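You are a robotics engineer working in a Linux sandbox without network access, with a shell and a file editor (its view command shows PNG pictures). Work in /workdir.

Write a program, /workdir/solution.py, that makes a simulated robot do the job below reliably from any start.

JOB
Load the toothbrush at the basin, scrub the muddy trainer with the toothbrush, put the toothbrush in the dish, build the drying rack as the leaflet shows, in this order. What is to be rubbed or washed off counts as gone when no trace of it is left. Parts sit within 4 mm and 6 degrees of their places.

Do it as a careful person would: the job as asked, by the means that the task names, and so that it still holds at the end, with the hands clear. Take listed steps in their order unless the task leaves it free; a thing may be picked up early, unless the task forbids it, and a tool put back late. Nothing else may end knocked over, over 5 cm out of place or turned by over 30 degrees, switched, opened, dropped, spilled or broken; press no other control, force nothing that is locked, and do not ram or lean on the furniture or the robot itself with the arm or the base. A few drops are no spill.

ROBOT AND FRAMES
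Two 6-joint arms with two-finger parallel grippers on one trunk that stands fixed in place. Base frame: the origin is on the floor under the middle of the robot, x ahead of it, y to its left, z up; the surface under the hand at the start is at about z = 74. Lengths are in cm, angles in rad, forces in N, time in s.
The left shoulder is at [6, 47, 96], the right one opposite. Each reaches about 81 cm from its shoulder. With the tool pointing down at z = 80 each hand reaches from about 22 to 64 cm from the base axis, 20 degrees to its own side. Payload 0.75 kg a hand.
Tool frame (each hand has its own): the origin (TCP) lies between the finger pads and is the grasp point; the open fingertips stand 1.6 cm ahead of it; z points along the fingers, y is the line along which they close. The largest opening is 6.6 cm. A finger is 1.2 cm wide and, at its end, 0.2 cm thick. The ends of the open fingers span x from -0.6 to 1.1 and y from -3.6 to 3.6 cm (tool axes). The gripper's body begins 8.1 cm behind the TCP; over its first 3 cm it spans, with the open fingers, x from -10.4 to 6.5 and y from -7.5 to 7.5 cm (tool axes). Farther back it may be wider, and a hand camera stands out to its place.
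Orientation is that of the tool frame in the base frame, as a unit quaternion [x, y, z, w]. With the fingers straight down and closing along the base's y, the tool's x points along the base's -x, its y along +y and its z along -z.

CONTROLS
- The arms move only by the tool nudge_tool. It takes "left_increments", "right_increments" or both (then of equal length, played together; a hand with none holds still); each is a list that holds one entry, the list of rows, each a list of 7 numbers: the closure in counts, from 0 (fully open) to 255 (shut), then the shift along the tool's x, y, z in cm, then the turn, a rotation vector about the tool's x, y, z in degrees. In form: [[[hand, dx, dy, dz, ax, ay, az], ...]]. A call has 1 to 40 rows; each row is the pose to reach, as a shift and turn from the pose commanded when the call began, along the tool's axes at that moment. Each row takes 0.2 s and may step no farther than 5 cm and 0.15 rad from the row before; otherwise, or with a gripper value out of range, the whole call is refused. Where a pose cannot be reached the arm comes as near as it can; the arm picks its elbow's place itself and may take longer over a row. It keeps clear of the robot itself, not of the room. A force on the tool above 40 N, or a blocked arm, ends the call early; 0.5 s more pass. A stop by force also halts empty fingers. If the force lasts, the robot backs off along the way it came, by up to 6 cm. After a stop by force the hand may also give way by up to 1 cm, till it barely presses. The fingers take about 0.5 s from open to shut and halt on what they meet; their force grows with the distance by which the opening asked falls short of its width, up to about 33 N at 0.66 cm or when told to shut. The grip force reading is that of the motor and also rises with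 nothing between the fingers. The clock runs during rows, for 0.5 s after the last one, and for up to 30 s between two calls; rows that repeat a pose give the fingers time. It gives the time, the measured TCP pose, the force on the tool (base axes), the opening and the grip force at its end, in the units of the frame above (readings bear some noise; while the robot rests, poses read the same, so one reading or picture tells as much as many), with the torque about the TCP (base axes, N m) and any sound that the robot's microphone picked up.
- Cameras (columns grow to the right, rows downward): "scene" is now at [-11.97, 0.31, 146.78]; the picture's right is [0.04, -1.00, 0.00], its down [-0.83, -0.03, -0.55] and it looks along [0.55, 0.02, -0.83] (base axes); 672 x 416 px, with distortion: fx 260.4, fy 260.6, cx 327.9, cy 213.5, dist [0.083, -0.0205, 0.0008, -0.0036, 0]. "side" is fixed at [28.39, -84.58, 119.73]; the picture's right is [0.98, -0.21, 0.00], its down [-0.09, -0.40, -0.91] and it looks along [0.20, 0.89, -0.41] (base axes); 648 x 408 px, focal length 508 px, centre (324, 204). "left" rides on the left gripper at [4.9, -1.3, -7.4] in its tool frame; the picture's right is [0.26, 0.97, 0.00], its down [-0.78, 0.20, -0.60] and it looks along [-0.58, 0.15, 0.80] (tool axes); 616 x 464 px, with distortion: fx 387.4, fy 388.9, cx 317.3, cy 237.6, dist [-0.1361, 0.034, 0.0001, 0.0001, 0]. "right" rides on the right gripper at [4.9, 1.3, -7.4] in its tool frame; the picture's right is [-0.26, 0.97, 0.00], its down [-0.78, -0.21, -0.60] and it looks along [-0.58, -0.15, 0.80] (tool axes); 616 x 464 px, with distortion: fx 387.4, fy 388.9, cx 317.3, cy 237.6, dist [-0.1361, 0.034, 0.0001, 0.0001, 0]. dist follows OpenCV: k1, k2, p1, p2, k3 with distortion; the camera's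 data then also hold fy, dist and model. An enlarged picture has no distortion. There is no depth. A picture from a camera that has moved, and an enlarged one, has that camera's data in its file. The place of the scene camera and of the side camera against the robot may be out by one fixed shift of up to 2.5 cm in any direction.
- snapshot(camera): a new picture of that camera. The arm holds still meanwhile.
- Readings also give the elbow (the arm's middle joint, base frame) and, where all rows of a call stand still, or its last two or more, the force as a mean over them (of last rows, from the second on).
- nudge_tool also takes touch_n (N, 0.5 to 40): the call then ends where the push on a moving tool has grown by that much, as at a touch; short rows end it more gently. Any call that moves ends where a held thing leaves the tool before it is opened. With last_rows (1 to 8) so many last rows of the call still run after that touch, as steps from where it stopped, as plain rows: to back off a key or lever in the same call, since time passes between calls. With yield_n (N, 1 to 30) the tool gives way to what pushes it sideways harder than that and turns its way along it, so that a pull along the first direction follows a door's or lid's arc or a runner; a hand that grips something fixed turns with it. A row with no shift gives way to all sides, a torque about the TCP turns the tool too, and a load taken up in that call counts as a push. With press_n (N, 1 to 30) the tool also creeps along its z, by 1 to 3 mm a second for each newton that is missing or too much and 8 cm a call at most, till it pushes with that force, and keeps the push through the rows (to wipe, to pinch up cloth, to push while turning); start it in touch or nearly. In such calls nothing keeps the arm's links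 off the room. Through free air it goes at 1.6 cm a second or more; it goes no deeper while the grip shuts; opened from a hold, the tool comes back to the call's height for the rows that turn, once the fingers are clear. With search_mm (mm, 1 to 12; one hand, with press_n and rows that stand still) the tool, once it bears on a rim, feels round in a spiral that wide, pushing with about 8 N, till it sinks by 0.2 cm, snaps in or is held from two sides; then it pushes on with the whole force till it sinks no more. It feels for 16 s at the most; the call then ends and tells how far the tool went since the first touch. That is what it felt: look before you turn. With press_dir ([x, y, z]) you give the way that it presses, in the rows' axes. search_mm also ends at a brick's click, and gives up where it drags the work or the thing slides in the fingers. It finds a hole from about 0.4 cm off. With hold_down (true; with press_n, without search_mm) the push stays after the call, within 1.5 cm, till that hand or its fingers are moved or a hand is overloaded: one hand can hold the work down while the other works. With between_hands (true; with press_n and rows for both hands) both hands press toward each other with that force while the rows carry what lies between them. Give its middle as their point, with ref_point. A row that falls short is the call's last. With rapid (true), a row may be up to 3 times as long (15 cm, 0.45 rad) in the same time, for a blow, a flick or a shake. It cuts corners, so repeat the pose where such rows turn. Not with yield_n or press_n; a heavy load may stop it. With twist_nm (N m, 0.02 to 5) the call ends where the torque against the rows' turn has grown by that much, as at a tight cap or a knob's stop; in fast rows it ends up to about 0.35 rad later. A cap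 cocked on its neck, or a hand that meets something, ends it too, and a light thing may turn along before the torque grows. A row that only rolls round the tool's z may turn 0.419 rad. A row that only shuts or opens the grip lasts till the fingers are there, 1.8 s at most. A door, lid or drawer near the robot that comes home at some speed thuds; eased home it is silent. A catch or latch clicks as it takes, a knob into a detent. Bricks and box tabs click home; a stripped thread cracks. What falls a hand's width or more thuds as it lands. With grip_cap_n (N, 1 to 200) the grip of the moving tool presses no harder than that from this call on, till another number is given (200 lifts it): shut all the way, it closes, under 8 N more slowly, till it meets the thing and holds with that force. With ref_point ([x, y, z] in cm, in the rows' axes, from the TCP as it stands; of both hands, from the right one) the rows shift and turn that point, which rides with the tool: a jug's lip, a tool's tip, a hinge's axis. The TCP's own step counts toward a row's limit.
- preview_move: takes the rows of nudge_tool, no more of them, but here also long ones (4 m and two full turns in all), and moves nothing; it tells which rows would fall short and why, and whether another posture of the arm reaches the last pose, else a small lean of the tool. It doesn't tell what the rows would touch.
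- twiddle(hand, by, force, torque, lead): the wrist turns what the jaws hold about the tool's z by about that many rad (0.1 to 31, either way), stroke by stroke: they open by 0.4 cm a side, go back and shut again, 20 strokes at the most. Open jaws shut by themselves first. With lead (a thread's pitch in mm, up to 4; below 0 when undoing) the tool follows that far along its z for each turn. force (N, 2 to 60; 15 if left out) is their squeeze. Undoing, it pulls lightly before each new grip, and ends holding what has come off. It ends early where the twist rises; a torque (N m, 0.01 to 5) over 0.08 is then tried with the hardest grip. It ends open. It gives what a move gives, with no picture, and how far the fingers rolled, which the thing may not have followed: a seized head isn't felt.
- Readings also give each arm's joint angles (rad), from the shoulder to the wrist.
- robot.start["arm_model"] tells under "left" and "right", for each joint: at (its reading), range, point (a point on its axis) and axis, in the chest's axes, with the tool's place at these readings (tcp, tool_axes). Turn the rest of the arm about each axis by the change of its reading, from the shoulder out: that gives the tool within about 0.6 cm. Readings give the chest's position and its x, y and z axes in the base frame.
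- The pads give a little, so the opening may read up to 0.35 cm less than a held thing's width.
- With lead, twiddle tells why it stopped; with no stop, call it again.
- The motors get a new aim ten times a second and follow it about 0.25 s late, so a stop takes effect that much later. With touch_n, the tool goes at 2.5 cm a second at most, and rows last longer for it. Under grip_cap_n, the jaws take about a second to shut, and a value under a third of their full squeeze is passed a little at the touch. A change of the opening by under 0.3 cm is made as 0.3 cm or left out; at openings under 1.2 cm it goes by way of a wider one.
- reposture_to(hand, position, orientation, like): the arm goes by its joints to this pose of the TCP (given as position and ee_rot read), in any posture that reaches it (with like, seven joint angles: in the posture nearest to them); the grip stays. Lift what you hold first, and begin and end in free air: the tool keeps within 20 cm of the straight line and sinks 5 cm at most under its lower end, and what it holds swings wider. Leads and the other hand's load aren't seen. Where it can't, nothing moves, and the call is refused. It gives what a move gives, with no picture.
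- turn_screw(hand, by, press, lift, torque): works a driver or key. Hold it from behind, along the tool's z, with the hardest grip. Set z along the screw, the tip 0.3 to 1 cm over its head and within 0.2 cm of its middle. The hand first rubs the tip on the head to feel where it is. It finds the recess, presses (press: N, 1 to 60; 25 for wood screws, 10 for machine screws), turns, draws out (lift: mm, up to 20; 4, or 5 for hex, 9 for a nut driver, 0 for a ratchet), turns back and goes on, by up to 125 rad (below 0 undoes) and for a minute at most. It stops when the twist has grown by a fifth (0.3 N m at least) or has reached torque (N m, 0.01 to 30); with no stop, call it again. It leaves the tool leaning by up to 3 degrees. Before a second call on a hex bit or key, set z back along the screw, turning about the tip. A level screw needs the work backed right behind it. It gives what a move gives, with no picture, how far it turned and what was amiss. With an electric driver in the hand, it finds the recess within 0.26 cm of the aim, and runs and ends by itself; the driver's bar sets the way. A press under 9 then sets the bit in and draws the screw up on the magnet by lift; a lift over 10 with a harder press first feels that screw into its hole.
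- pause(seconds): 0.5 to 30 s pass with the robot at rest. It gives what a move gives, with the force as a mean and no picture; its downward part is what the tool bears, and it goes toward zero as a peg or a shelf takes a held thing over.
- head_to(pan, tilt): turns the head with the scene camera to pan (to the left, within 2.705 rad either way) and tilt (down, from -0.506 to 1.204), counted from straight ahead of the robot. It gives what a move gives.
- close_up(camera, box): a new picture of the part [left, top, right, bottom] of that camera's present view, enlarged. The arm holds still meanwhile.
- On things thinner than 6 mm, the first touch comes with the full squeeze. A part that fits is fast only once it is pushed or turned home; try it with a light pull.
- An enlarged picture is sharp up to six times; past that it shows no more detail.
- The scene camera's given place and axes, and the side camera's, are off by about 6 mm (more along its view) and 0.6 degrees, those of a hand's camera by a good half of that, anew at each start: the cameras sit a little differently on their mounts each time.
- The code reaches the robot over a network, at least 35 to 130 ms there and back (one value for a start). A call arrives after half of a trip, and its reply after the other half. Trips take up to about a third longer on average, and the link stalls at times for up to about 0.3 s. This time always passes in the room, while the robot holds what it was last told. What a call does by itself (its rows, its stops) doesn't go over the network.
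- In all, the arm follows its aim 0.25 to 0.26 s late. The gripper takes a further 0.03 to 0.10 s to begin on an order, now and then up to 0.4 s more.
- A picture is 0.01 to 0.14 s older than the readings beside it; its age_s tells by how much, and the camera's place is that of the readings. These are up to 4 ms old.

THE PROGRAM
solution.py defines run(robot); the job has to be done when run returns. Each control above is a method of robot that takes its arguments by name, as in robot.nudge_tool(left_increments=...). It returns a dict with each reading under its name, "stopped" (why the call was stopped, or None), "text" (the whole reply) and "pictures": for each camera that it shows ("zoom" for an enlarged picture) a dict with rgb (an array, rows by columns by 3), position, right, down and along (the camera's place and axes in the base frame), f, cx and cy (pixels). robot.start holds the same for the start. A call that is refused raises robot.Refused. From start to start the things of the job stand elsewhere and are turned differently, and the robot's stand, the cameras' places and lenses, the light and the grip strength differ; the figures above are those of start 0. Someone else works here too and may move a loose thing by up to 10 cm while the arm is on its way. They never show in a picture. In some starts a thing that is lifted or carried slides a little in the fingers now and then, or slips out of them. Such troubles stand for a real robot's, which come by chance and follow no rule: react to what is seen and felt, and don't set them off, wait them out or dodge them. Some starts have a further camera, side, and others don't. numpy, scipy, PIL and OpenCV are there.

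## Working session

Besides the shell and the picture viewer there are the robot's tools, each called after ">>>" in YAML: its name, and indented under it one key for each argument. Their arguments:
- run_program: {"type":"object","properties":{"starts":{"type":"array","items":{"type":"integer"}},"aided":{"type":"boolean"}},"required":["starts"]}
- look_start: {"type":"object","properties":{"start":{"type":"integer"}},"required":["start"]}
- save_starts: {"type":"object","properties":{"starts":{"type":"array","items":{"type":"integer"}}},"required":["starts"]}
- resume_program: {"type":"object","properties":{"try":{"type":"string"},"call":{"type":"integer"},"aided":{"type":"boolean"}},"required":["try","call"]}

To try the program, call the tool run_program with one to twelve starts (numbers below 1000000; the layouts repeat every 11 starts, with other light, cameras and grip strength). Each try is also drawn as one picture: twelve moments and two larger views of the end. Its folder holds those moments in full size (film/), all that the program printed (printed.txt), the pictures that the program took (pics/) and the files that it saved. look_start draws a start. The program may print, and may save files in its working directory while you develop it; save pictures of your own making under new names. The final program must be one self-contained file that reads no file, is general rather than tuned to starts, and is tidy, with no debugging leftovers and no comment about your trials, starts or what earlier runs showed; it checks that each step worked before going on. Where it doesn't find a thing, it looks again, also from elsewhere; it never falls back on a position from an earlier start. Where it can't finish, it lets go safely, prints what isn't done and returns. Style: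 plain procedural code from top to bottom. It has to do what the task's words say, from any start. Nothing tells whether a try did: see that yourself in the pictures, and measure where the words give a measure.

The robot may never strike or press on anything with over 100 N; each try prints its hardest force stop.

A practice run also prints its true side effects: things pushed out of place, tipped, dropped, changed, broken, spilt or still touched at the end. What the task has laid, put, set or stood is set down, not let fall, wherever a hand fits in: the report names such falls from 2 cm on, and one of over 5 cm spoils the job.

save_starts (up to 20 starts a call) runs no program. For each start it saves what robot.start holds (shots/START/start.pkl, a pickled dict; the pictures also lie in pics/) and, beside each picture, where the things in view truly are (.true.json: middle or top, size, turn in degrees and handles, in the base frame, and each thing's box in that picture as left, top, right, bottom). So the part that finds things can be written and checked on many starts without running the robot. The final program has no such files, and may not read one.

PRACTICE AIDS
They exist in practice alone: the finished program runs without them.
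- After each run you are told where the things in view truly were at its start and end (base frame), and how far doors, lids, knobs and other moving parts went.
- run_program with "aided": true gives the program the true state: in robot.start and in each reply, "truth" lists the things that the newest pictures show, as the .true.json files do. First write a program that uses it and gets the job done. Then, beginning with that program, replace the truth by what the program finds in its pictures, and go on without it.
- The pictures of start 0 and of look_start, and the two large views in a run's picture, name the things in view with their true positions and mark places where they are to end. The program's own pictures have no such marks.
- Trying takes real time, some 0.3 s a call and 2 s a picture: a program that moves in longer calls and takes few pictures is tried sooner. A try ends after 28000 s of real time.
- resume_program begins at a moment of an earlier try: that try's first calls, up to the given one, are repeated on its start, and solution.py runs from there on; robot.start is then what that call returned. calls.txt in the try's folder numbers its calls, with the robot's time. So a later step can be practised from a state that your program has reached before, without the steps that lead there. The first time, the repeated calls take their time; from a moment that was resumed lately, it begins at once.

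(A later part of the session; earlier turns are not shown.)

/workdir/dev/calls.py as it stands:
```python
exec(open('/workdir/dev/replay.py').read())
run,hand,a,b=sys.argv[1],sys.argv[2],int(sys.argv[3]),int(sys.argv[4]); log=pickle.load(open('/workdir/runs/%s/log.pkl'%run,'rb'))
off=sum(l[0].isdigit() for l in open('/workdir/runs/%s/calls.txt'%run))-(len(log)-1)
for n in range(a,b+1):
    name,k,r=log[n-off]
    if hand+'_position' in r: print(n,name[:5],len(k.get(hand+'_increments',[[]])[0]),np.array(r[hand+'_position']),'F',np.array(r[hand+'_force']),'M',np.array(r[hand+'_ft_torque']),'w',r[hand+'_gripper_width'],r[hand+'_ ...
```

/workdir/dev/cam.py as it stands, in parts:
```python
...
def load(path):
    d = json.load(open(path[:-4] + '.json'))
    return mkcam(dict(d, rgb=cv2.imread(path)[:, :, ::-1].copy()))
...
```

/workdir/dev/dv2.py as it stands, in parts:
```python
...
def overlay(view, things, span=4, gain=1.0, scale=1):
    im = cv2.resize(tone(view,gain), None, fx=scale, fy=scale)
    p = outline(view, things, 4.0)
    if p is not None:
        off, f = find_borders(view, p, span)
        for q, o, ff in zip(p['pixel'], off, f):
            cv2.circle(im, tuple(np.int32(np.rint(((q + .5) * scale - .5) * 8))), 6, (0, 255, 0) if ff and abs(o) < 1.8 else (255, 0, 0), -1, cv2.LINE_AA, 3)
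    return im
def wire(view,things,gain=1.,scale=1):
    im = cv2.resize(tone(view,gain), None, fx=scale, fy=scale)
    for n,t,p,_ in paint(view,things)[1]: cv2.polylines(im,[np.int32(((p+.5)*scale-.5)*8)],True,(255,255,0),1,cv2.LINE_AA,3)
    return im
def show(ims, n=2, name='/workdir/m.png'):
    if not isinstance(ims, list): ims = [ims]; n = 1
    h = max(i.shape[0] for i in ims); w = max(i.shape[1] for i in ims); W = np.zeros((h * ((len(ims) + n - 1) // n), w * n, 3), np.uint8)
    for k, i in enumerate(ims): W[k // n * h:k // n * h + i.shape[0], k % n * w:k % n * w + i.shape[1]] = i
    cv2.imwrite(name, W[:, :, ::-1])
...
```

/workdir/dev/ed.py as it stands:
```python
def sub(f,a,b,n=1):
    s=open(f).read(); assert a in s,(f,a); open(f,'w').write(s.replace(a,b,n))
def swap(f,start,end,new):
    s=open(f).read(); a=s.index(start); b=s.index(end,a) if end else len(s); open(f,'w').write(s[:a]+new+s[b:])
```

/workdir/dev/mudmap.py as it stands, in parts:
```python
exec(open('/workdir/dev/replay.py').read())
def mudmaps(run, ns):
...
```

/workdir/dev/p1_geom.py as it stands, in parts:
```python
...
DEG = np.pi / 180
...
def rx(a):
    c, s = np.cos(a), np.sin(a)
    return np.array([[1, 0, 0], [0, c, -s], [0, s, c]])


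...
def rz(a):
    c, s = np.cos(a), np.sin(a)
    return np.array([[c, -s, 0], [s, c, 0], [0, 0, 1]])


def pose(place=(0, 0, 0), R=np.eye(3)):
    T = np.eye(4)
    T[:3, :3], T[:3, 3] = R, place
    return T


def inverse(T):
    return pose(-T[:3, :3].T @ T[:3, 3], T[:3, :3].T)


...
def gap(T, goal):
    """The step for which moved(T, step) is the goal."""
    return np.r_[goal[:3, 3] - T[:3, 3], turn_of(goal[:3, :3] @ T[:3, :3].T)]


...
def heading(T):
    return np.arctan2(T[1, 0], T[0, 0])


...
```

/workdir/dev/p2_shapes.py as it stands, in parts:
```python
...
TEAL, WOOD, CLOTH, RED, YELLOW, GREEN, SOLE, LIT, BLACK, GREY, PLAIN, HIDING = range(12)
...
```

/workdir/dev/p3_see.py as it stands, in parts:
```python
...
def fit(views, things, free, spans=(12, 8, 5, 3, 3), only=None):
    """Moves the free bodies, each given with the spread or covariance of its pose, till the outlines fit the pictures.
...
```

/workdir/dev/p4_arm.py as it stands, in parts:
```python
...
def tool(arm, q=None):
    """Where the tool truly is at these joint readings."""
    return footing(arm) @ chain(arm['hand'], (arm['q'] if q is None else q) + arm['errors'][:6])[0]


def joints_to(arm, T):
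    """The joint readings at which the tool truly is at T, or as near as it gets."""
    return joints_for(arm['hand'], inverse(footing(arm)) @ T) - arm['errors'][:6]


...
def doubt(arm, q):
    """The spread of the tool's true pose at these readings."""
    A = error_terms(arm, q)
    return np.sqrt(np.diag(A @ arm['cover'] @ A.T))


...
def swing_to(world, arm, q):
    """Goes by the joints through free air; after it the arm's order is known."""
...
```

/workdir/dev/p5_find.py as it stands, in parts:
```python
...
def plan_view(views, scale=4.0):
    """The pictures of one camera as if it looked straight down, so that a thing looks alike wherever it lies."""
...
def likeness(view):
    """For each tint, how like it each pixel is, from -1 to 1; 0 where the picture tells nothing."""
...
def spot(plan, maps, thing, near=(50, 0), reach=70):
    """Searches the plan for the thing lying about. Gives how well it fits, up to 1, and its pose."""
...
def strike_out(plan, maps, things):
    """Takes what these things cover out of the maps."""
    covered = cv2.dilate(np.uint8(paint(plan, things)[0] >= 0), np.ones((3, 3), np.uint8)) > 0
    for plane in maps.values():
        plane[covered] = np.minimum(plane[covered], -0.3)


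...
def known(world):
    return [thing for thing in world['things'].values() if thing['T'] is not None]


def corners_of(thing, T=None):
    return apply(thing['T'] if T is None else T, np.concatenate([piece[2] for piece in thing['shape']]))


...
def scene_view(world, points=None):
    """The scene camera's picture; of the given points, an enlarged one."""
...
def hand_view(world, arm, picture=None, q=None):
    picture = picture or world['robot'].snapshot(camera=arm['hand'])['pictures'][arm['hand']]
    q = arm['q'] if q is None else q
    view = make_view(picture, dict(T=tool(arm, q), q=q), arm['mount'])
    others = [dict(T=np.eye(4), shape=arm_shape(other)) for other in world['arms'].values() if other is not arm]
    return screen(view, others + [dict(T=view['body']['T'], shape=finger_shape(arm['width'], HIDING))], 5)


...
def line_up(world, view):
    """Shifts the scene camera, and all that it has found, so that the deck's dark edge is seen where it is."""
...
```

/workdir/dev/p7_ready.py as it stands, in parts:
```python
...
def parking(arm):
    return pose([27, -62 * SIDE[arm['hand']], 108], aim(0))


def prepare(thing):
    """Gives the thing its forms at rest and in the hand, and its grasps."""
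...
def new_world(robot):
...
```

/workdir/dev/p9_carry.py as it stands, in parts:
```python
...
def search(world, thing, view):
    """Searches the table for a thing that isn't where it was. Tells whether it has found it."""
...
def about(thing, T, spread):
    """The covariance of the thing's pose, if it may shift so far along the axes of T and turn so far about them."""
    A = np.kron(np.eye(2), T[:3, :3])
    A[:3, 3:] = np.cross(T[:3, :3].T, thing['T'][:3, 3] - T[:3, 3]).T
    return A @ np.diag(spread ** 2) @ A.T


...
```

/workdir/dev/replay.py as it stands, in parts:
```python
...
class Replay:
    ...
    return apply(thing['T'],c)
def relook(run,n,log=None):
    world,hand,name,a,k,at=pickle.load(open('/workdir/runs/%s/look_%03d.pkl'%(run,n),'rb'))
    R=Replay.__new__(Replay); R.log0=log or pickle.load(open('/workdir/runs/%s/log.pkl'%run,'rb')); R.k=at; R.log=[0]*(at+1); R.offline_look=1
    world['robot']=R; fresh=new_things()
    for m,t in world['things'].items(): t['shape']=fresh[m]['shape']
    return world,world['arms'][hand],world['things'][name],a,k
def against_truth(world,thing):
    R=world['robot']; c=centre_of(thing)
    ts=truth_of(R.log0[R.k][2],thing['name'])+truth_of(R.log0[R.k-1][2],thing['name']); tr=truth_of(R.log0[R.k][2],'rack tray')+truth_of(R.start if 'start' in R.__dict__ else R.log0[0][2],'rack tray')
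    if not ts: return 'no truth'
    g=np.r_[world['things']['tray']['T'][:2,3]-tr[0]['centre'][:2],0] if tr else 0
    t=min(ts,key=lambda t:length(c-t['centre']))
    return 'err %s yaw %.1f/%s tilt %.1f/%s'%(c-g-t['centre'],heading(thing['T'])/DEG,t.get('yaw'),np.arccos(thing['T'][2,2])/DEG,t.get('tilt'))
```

```bash
cd /workdir/dev; python3 - <<'E'
from ed import *
sub('replay.py',"    for m,t in world['things'].items(): t['shape']=fresh[m]['shape']\n","""    for m,t in world['things'].items():
        if m not in FORMS: FORMS[m]=fresh[m]; prepare(FORMS[m])
        for key in ('hanging','resting','grasps'): t[key]=FORMS[m][key]
        t.update(t['hanging' if any(a['held'] is t for a in world['arms'].values()) else 'resting'])
""")
sub('replay.py',"def relook(","FORMS={}\ndef relook(")
E
cat > r9.py <<'E'
exec(open('/workdir/dev/replay.py').read())
import re
ims=[]
for run in ('025_start1','025_start2','025_start3','023_start0'):
    log=pickle.load(open('/workdir/runs/%s/log.pkl'%run,'rb'))
    for l in open('/workdir/runs/%s/notes.txt'%run):
        if 'look' in l and 'trainer' in l and 'thing [0. 0. 0. 0. 0. 0.]' in l:
            n=int(re.search(r'#(\d+)',l)[1]); world,arm,thing,a,k=relook(run,n,log)
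            spread=about(thing,tool(arm),np.r_[.15,.15,.2,3*DEG,2*DEG,3*DEG])
            views=[hand_view(world,arm),scene_view(world,corners_of(thing))]
            body,before=views[0]['body'],thing['T']; things=[thing]+[o for o in known(world) if o is not thing]
            unsure=np.hypot(doubt(arm,arm['q']),np.r_[[0.1]*3,[0.2*DEG]*3])
            r=fit(views,things,[(body,unsure),(thing,spread)],(20,16,12,8,5,3,3))
            print(run,n,thing['name'][:5],gap(before,thing['T'])*U,'%.2f'%r['share'][0],against_truth(world,thing),np.sqrt(np.diag(r['cover']))[6:]*U)
            ims.append(np.hstack([cv2.resize(overlay(v,things),(600,400)) for v in views]))
show(ims[:1]+ims[8:9]+ims[4:5],1)
E
python3 r9.py
```

```text
025_start1 174 right [-0.16  0.26 -0.05  0.3   0.14  2.13] 0.48 err [ 0.23 -0.15 -0.01] yaw 2.3/4.0 tilt 0.5/1 [0.14 0.12 0.14 1.68 0.55 0.6 ]
025_start1 204 right [-0.11  0.15 -0.05  0.28  0.21  1.09] 0.40 err [ 0.09 -0.08  0.1 ] yaw 1.4/3.0 tilt 1.2/1 [0.14 0.12 0.14 1.64 0.53 0.6 ]
025_start1 232 right [-0.17 -0.14 -0.12 -2.54  0.24  4.05] 0.49 err [ 0.1  -0.44  0.02] yaw 4.2/3.0 tilt 2.4/1 [0.14 0.13 0.14 1.61 0.52 0.61]
025_start1 259 right [-0.05 -0.32 -0.11 -2.58 -0.32  1.41] 0.52 err [ 0.15 -0.01 -0.05] yaw 1.3/2.0 tilt 2.5/2 [0.14 0.12 0.14 1.58 0.54 0.57]
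025_start1 287 right [-0.    0.03  0.01  0.19  0.03  0.1 ] 0.18 err [ 0.17 -0.43  0.15] yaw 0.2/2.0 tilt 0.6/2 [0.31 0.49 0.24 2.52 2.05 2.06]
025_start1 314 right [-0.16  0.25 -0.06  0.52  0.3   1.72] 0.42 err [ 0.12 -0.06  0.02] yaw 1.6/3.0 tilt 0.4/2 [0.14 0.12 0.14 1.66 0.53 0.61]
025_start1 336 right [-0.09  0.02 -0.07 -0.64  0.01  1.21] 0.52 err [ 0.13 -0.1   0.04] yaw 1.4/3.0 tilt 0.8/2 [0.14 0.12 0.14 1.69 0.55 0.59]
025_start2 161 right [-0.1   0.12 -0.05 -0.13  0.01  1.39] 0.35 err [ 0.05 -0.11  0.14] yaw 1.4/3.0 tilt 0.5/1 [0.19 0.35 0.14 2.2  0.84 1.65]
025_start2 183 left  [-0.13 -0.09 -0.09  0.23  0.29 -1.12] 0.27 err [0.07 0.1  0.26] yaw -1.5/-3.0 tilt 0.3/3 [0.31 0.41 0.26 2.38 2.02 1.96]
025_start3 167 right [-0.08  0.11 -0.04 -0.14 -0.09  1.29] 0.40 err [ 0.23 -0.2   0.09] yaw 1.2/2.0 tilt 0.4/1 [0.14 0.14 0.14 1.73 0.53 0.63]
025_start3 190 left  [-0.12 -0.09 -0.07  0.14  0.43 -1.05] 0.25 err [-0.05  0.12  0.08] yaw -1.4/-2.0 tilt 0.5/3 [0.3  0.43 0.25 2.32 2.02 1.97]
023_start0 215 right [-0.08  0.22  0.01  0.87  0.44  0.72] 0.56 err [ 0.13 -0.3   0.  ] yaw 2.5/4.0 tilt 1.1/1 [0.15 0.21 0.14 1.76 0.61 1.1 ]
023_start0 241 right [-0.13  0.16 -0.04  0.4   0.26  1.09] 0.54 err [ 0.2  -0.07 -0.01] yaw 2.6/4.0 tilt 0.8/1 [0.14 0.21 0.15 1.75 0.61 1.13]
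023_start0 267 left  [-0.17 -0.16 -0.1  -0.14  0.46 -1.35] 0.33 err [0.08 0.02 0.23] yaw 0.0/0.0 tilt 0.4/3 [0.27 0.41 0.26 2.43 1.99 1.84]
```

View /workdir/m.png

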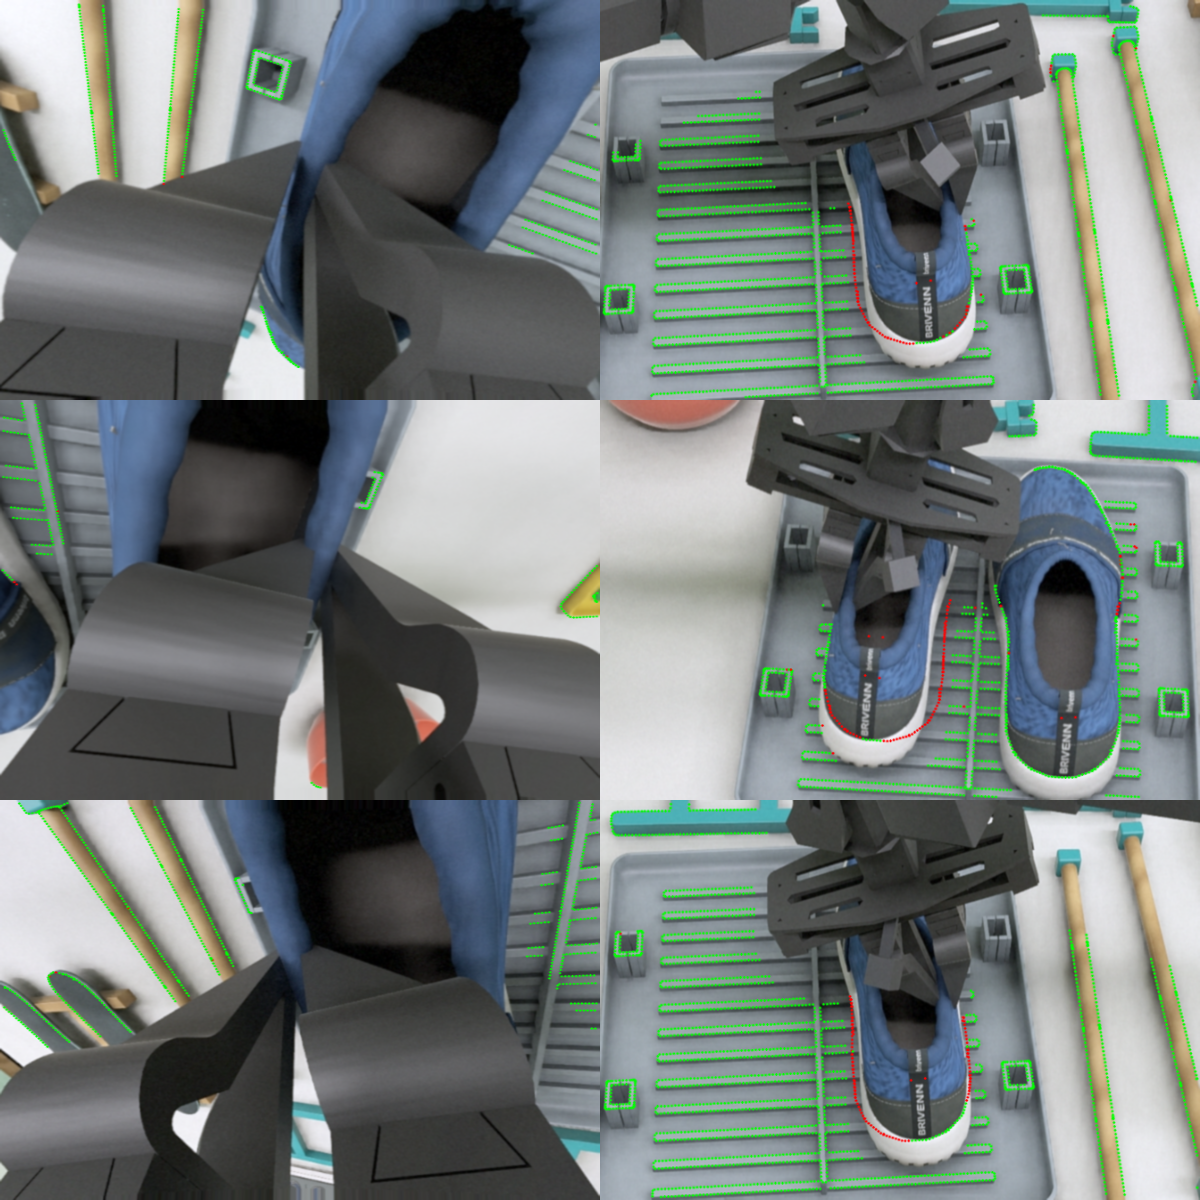

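```bash
cd /workdir/dev; cat > r9.py <<'E'
exec(open('/workdir/dev/replay.py').read())
import re
ims=[]
for run in ('025_start1','025_start2','025_start3','023_start0'):
    log=pickle.load(open('/workdir/runs/%s/log.pkl'%run,'rb'))
    for l in open('/workdir/runs/%s/notes.txt'%run):
        if 'look' in l and 'trainer' in l and 'thing [0. 0. 0. 0. 0. 0.]' in l:
            n=int(re.search(r'#(\d+)',l)[1]); world,arm,thing,a,k=relook(run,n,log)
            spread=about(thing,tool(arm),np.r_[.15,.15,.2,3*DEG,2*DEG,3*DEG])
            views=[hand_view(world,arm),scene_view(world,corners_of(thing))]
            body,before=views[0]['body'],thing['T']; things=[thing]+[o for o in known(world) if o is not thing]
            unsure=np.hypot(doubt(arm,arm['q']),np.r_[[0.1]*3,[0.2*DEG]*3])
            fit(views,things,[(body,unsure)],(12,8,5,3),things[1:]); B=body['T']
            best=[]
            for roll in (-3,0,3):
                c=pose(tool(arm)[:3,3]); s=-thing['side']
                thing['T']=B@inverse(tool(arm))@c@pose(R=rz(2.6*s*DEG)@rx(roll*s*DEG))@inverse(c)@before; body['T']=B
                r=fit(views,things,[(body,unsure/3),(thing,spread)],(12,8,5,3,3)); best.append((r['share'][0],thing['T'],body['T'],r))
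            sh,thing['T'],body['T'],r=max(best,key=lambda b:b[0])
            G=inverse(thing['T'])@body['T']
            print(run,n,thing['name'][:5],arm['hand'],gap(arm['grasp'],G)*U,G[:3,1],'%.2f'%sh,against_truth(world,thing))
            ims.append(np.hstack([cv2.resize(overlay(v,things),(600,400)) for v in views]))
show(ims[:1]+ims[8:9]+ims[4:5],1)
E
python3 r9.py
```

```text
025_start1 174 right left [ 0.05 -0.04  0.07 -0.35 -0.24 -2.19] [ 0.04  0.94 -0.33] 0.47 err [ 0.23 -0.09  0.07] yaw 2.4/4.0 tilt 0.6/1
025_start1 204 right left [-0.1   0.13 -0.1   4.42  0.31 -4.15] [ 0.07  0.97 -0.25] 0.49 err [ 0.13 -0.24  0.  ] yaw 4.6/3.0 tilt 3.5/1
025_start1 232 right left [-0.07  0.12 -0.06  3.84  0.16 -4.3 ] [ 0.07  0.96 -0.26] 0.55 err [ 0.13 -0.4  -0.06] yaw 4.5/3.0 tilt 3.4/1
025_start1 259 right left [ 0.    0.05  0.01  4.5   0.66 -1.9 ] [ 0.03  0.96 -0.26] 0.55 err [ 0.17  0.08 -0.1 ] yaw 1.9/2.0 tilt 4.4/2
025_start1 287 right right [-0.09  0.14 -0.06  5.15  0.14 -2.35] [ 0.04  0.97 -0.23] 0.49 err [ 0.14 -0.65 -0.01] yaw 2.5/2.0 tilt 5.7/2
025_start1 314 right left [ 0.06 -0.    0.06 -2.03 -0.41 -1.38] [ 0.02  0.93 -0.36] 0.45 err [ 0.11 -0.07  0.09] yaw 1.3/3.0 tilt 1.7/2
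025_start1 336 right left [ 0.03 -0.06  0.04  2.37  0.33 -1.67] [ 0.03  0.95 -0.3 ] 0.53 err [ 0.13 -0.02 -0.01] yaw 1.9/3.0 tilt 2.5/2
025_start2 161 right left [ 0.03 -0.    0.04 -2.54 -0.42 -3.28] [ 0.06  0.93 -0.37] 0.40 err [-0.03  0.13  0.19] yaw 3.4/3.0 tilt 3.0/1
025_start2 183 left  left [ 0.02  0.02  0.06  2.93 -0.72  4.31] [-0.08  0.92  0.37] 0.43 err [-0.11 -0.26  0.32] yaw -5.0/-3.0 tilt 3.4/3
025_start3 167 right left [ 0.02 -0.09  0.03  1.4   0.19 -1.57] [ 0.03  0.95 -0.31] 0.46 err [ 0.21 -0.15  0.08] yaw 1.5/2.0 tilt 1.3/1
025_start3 190 left  left [ 0.02  0.01  0.05  3.21 -0.6   3.81] [-0.07  0.92  0.38] 0.45 err [-0.15 -0.27  0.26] yaw -4.2/-2.0 tilt 3.5/3
023_start0 215 right left [-0.   -0.03  0.01 -0.88 -0.65 -2.33] [ 0.05  0.94 -0.34] 0.57 err [ 0.12 -0.09  0.12] yaw 4.2/4.0 tilt 0.8/1
023_start0 241 right left [ 0.03 -0.1   0.01  0.17 -0.19 -1.41] [ 0.03  0.95 -0.32] 0.57 err [ 0.22 -0.02 -0.04] yaw 3.1/4.0 tilt 0.3/1
023_start0 267 left  left [0.04 0.1  0.07 1.03 0.39 1.36] [-0.03  0.94  0.34] 0.37 err [0.07 0.08 0.28] yaw -0.1/0.0 tilt 1.3/3
```

View /workdir/m.png

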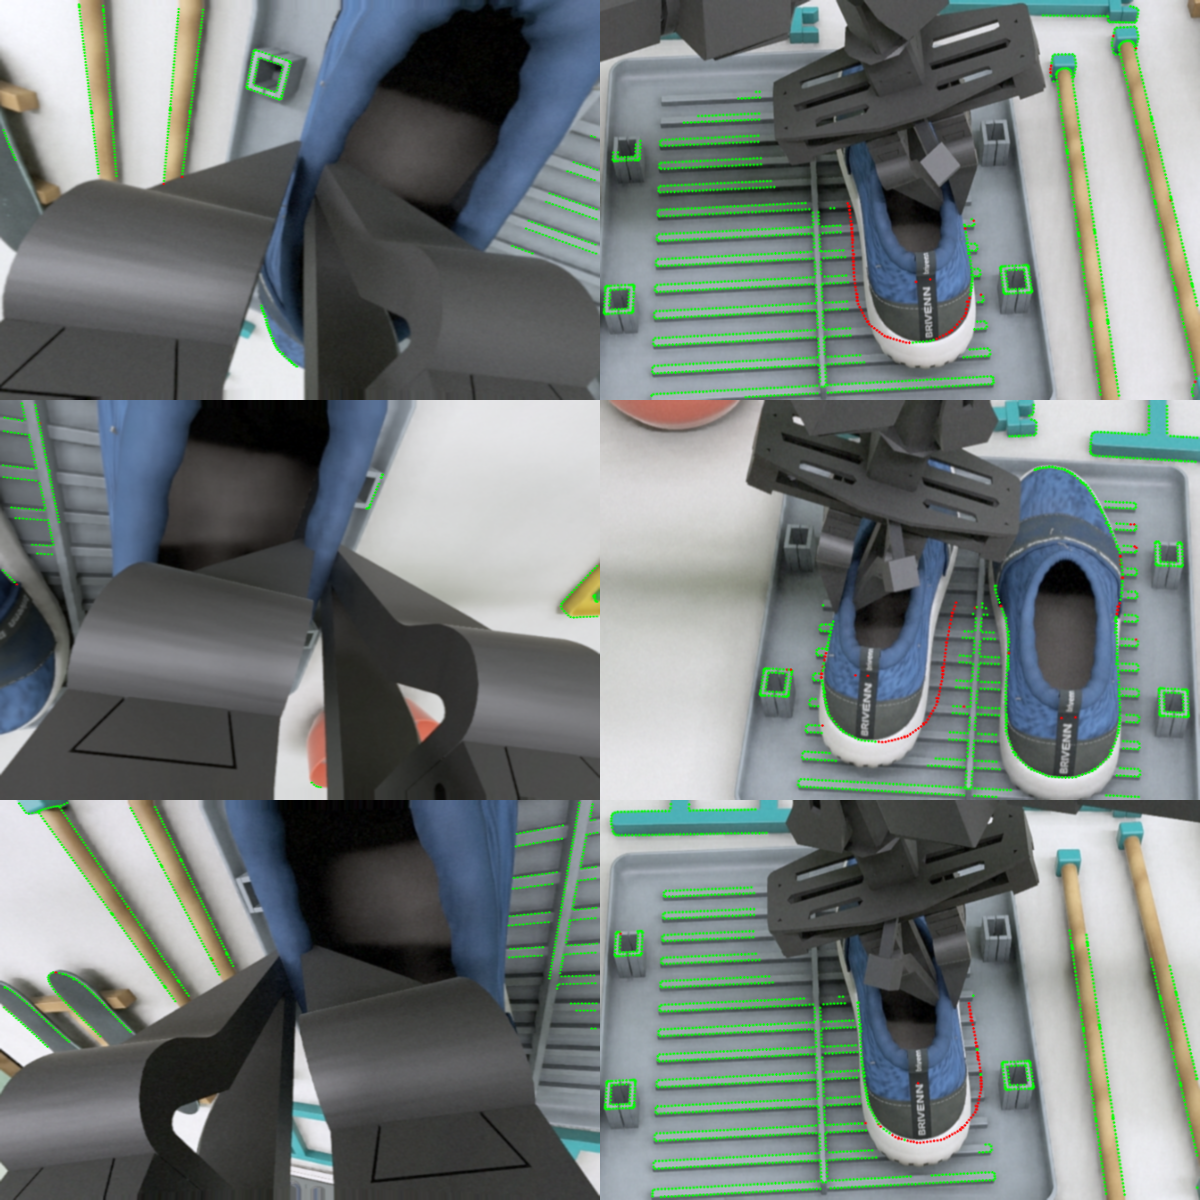

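```bash
cd /workdir/dev; cat > r10.py <<'E'
exec(open('/workdir/dev/replay.py').read())
R=Replay(sys.argv[1]); w=new_world(R)
for arm in w['arms'].values(): swing_to(w,arm,joints_to(arm,parking(arm)))
line_up(w,scene_view(w)); whole=scene_view(w); plan=plan_view([whole]); maps=likeness(plan)
ims=[np.uint8(np.dstack([maps[WOOD],maps[TEAL],maps[SOLE]])*127+127)]
for t in w['things'].values():
    s,t['T']=spot(plan,maps,t); strike_out(plan,maps,[t]); print(t['name'],'%.2f'%s,t['T'][:3,3],heading(t['T'])/DEG)
show([cv2.resize(i,None,fx=1.7,fy=1.7) for i in ims+[wire(plan,known(w))]],1)
E
python3 r10.py 025_start4; python3 calls.py 025_start1 left 246 254
```

```text
tray 0.84 [35.75  5.   74.  ] 1.0000000000000007
basin 0.88 [71.25 37.   74.  ] 2.0
dish 0.71 [30.25 61.75 74.  ] -6.999999999999999
toothbrush 0.72 [59.97 52.53 76.03] -1.0
left trainer 0.63 [34.5  45.75 74.  ] 0.0
right trainer 0.54 [34.   31.75 74.  ] 12.999999999999998
frame1 0.91 [60.44 22.95 74.6 ] 12.0
frame2 0.91 [64.25  0.52 74.6 ] -5.000000000000001
rail1 0.65 [ 57.16 -68.41  74.9 ] -89.0
rail2 0.57 [ 36.17 -14.57  74.9 ] -91.0
left insole 0.86 [ 36.06 -22.51  75.6 ] -1.0
right insole 0.80 [ 35.81 -33.76  75.6 ] 0.0
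247 nudge 3 [34.54 -6.55 88.06] F [-8.6 15.7  0.9] M [ 0.29  0.1  -0.04] w 2.24 0.0  
248 nudge 9 [34.75 -8.32 82.97] F [-9.7 16.9  1.5] M [ 0.26  0.07 -0.1 ] w 2.24 0.1  
249 nudge 1 [34.68 -8.53 83.1 ] F [  6.8 -10.9  -2.2] M [ 0.2   0.09 -0.05] w 2.24 0.0  
250 nudge 1 [34.55 -8.41 82.81] F [ 11.9 -17.2  -1.7] M [ 0.24  0.26 -0.05] w 2.24 0.1  
251 nudge 1 [34.76 -8.15 82.64] F [  7.5 -12.9  -5. ] M [-0.19 -0.17  0.01] w 2.24 0.0  
252 nudge 2 [34.38 -8.29 82.78] F [ 3.7 -4.7 -4.3] M [ 0.15  0.04 -0.01] w 2.24 0.0  
253 nudge 1 [34.86 -8.22 82.91] F [-1.6  1.9 -4.9] M [ 0.3   0.11 -0.08] w 2.24 0.1  
254 nudge 1 [34.64 -8.71 83.4 ] F [-4.2  7.4 -5. ] M [-0.27 -0.15  0.07] w 2.24 0.0  
```

View /workdir/m.png

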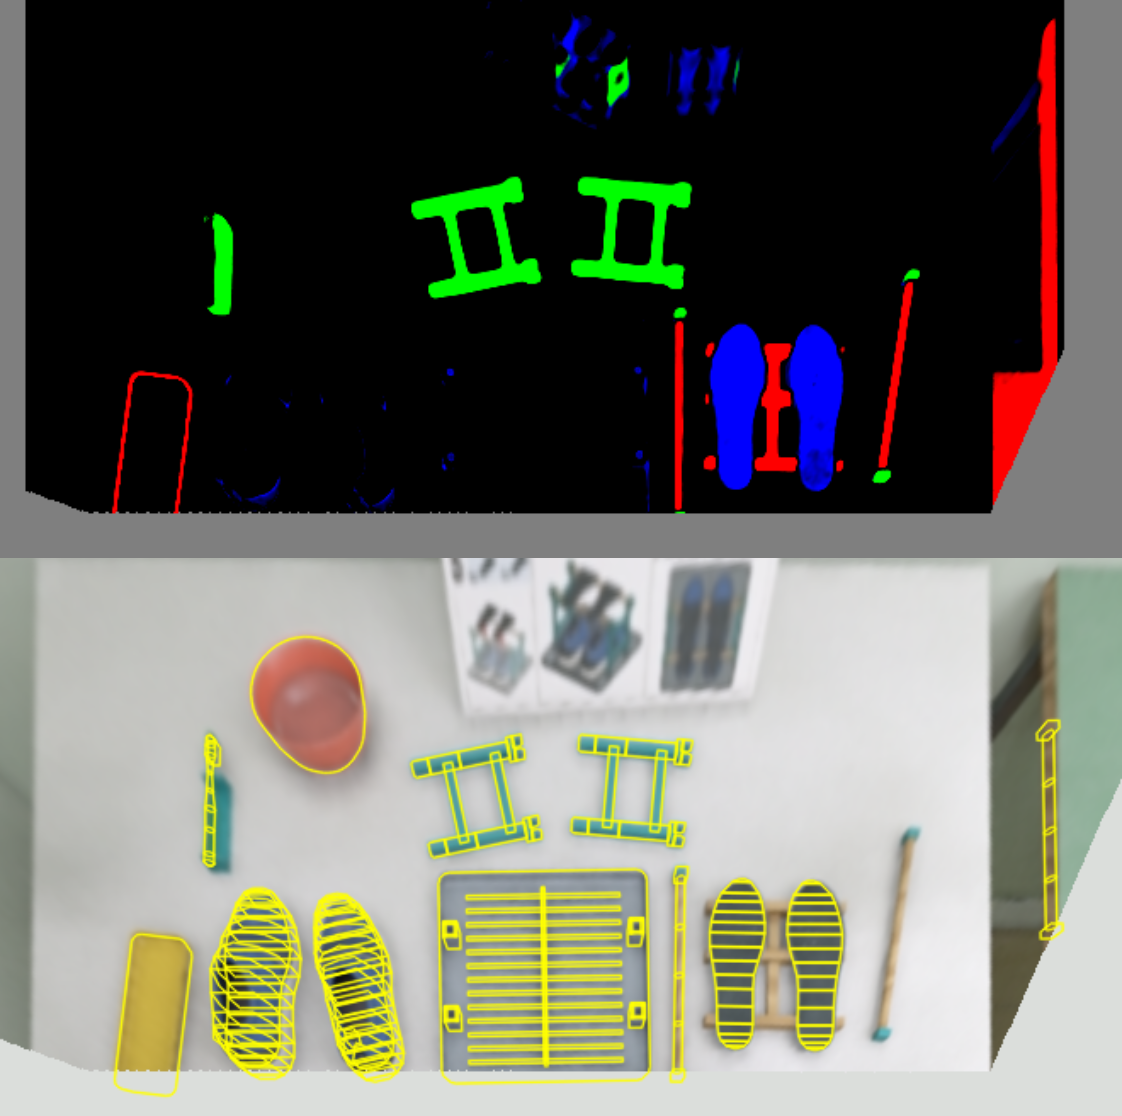

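```bash
cd /workdir/dev; cat > r11.py <<'E'
exec(open('/workdir/dev/dv2.py').read())
import os
run=sys.argv[1]
for f in sorted(glob.glob('/workdir/runs/%s/look_*.pkl'%run))[::int(sys.argv[2])]:
    w,h,name,a,k,at=pickle.load(open(f,'rb')); e=w['arms'][h]['edges']/DEG
    print(os.path.basename(f)[5:8],h[0],name[:10].ljust(10),'half',(e[1]-e[0])/2,'mid',(e[1]+e[0])/2,'q',w['arms'][h]['q'])
E
python3 r11.py 025_start1 2; python3 r11.py 025_start2 5; python3 - <<'E'
import pickle,numpy as np
np.set_printoptions(precision=2,suppress=True,linewidth=200)
log=pickle.load(open('/workdir/runs/025_start1/log.pkl','rb'))
for i in range(247,256):
    n,k,r=log[i]
    print(i,np.degrees(np.delete(r['left_joint angles'],2)),np.array(k['left_increments'][0][-1]))
E
```

```text
046 l toothbrush half [0.17 1.06 0.52 0.29 0.29 0.3 ] mid [-0.06 -0.01  0.04  0.21  0.05 -0.21] q [-0.17  0.47  2.14  2.22  0.32 -2.56]
056 l basin      half [0.11 1.14 0.47 0.34 0.3  0.32] mid [ 0.04  0.11 -0.09  0.29  0.07 -0.29] q [ 0.31  0.76  0.89 -0.04  1.28  0.29]
063 l toothbrush half [0.12 1.14 0.49 0.34 0.31 0.29] mid [ 0.02  0.1  -0.04  0.29  0.05 -0.14] q [ 0.31  0.82  1.04 -0.06  1.05  0.28]
086 l toothbrush half [ 0.12  1.1   0.4   0.05  0.24 -0.07] mid [ 0.02  0.32 -0.33 -0.02  0.26  0.31] q [-0.03  0.78  1.28  0.15  0.7   2.77]
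098 l right trai half [0.13 1.18 0.57 0.12 0.28 0.06] mid [ 0.03  0.09 -0.18  0.12  0.34  0.01] q [0.26 0.81 1.02 0.44 1.46 1.88]
107 l right trai half [0.12 1.16 0.6  0.15 0.37 0.11] mid [ 0.    0.04 -0.11  0.19  0.13 -0.1 ] q [0.27 0.76 1.1  0.46 1.43 1.85]
116 l right trai half [0.12 1.11 0.61 0.12 0.4  0.03] mid [ 0.   -0.08 -0.08  0.12  0.07  0.07] q [0.27 0.76 1.11 0.46 1.43 1.86]
125 l right trai half [0.13 1.11 0.61 0.11 0.38 0.01] mid [ 0.02 -0.07 -0.08  0.1   0.11  0.12] q [0.27 0.75 1.11 0.46 1.42 1.85]
134 l right trai half [0.12 1.13 0.57 0.11 0.35 0.02] mid [ 0.   -0.03 -0.18  0.08  0.18  0.09] q [0.27 0.76 1.1  0.46 1.42 1.85]
143 l right trai half [0.12 1.1  0.48 0.12 0.39 0.04] mid [-0.   -0.1   0.03  0.11  0.08  0.04] q [0.27 0.79 1.06 0.46 1.44 1.86]
149 l toothbrush half [0.09 1.04 0.46 0.16 0.36 0.08] mid [ 0.07 -0.23 -0.    0.01  0.16  0.14] q [-0.14  0.26  2.33 -0.03  0.91 -0.13]
174 l right trai half [0.02 0.91 0.55 0.18 0.37 0.2 ] mid [ 0.1  -0.05  0.12 -0.01 -0.12  0.04] q [1.04 0.89 0.88 0.22 1.06 0.96]
204 l right trai half [0.15 1.15 0.54 0.16 0.2  0.23] mid [ 0.02  0.22 -0.46  0.02  0.47  0.  ] q [1.03 0.89 0.88 0.21 1.07 0.95]
232 l right trai half [0.17 1.12 0.25 0.09 0.2  0.13] mid [-0.03  0.05  0.03  0.05  0.26 -0.  ] q [1.03 0.87 0.92 0.22 1.04 0.94]
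259 l right trai half [0.15 1.06 0.35 0.1  0.25 0.25] mid [ 0.    0.06  0.06 -0.05  0.01  0.1 ] q [1.04 0.88 0.9  0.22 1.05 0.94]
287 r right trai half [0.13 1.15 0.33 0.18 0.2  0.18] mid [-0.01  0.1  -0.34 -0.17  0.11  0.04] q [ 0.99  0.82  1.02 -0.19  1.66  1.07]
314 l right trai half [0.14 1.01 0.31 0.12 0.28 0.24] mid [ 0.05  0.01  0.07 -0.09 -0.2   0.12] q [1.03 0.88 0.89 0.23 1.05 0.93]
336 l right trai half [0.13 0.98 0.19 0.18 0.3  0.28] mid [-0.01  0.21  0.02  0.07 -0.06 -0.17] q [1.03 0.87 0.9  0.22 1.04 0.94]
046 l toothbrush half [0.18 1.15 0.42 0.15 0.28 0.16] mid [-0.05  0.19 -0.18  0.11 -0.02 -0.11] q [-0.01  0.72  1.45 -0.27  0.52  0.52]
068 l toothbrush half [0.1  1.21 0.36 0.32 0.17 0.29] mid [ 0.05  0.03 -0.   -0.2   0.01  0.15] q [-0.02  0.73  1.43 -0.24  0.54  0.5 ]
104 l right trai half [0.13 1.1  0.34 0.15 0.16 0.28] mid [-0.02  0.24 -0.13 -0.02  0.17  0.01] q [ 0.61  0.87  0.98 -0.27  1.9  -1.15]
124 l toothbrush half [0.14 1.04 0.45 0.14 0.21 0.23] mid [-0.01  0.11 -0.08 -0.04  0.06 -0.09] q [ 0.61  0.86  1.   -0.26  1.88 -1.15]
161 l right trai half [0.1  0.95 0.39 0.11 0.24 0.09] mid [ 0.08  0.12 -0.22 -0.04 -0.04  0.07] q [0.92 0.78 1.08 0.32 1.04 0.76]
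213 r frame1     half [0.15 1.13 0.4  0.11 0.26 0.12] mid [ 0.01  0.14  0.1   0.25  0.01 -0.01] q [0.38 0.98 1.18 1.47 1.79 2.56]
248 l frame2     half [0.15 1.12 0.34 0.15 0.11 0.14] mid [ 0.07  0.24 -0.08 -0.01  0.15  0.2 ] q [0.14 0.88 1.16 0.1  1.62 2.7 ]
284 l frame2     half [0.14 1.03 0.39 0.14 0.23 0.17] mid [ 0.04 -0.09  0.04  0.24 -0.12 -0.  ] q [ 0.19  0.69  1.98  1.86  1.49 -1.2 ]
319 r rail2      half [0.15 1.13 0.35 0.1  0.08 0.09] mid [-0.02 -0.    0.11  0.35 -0.1  -0.1 ] q [ 0.8   0.78  0.94  0.31  0.89 -0.95]
360 r rail1      half [0.12 1.11 0.29 0.11 0.19 0.1 ] mid [ 0.02  0.16 -0.21  0.1   0.15  0.15] q [0.97 0.75 0.9  0.17 1.28 2.53]
400 r left insol half [0.14 1.11 0.42 0.18 0.31 0.19] mid [-0.06  0.    0.01 -0.04 -0.06  0.11] q [ 0.36  0.31  2.16  0.05  0.51 -0.01]
458 r right inso half [0.14 0.94 0.37 0.19 0.28 0.18] mid [-0.06  0.08  0.19  0.02 -0.2   0.  ] q [0.04 0.37 2.07 0.14 0.57 2.71]
247 [58.61 43.77 59.42 12.09 58.61 54.89] [167.95   0.1    0.16   1.2   -0.24   0.28   0.35]
248 [59.3  51.28 55.18 12.49 55.41 54.77] [167.95   0.01   0.25   5.37   0.    -0.01  -0.37]
249 [59.42 51.39 54.89 12.38 55.18 54.89] [167.95  -0.05  -0.78  -1.66   1.09  -0.87   0.35]
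250 [59.47 51.39 55.41 12.32 55.   55.  ] [167.95   0.06   0.11   0.05  -0.18   0.03  -0.09]
251 [59.3  51.28 55.81 12.09 54.89 55.18] [167.95  -0.42   0.41  -0.15  -0.56   0.08  -0.52]
252 [59.59 51.28 55.52 12.38 55.52 55.29] [167.95   0.47  -0.78  -0.29   0.8    0.15   0.5 ]
253 [59.3  51.22 55.41 12.09 55.12 55.29] [167.95  -0.73  -0.02  -0.14   0.58  -0.92  -0.13]
254 [59.59 51.22 54.72 12.09 55.18 55.41] [167.95   0.55  -0.26   0.08   0.12   0.42   0.64]
255 [59.7  51.22 54.49 12.09 55.29 55.29] [255.   0.   0.   0.   0.   0.   0.]
```

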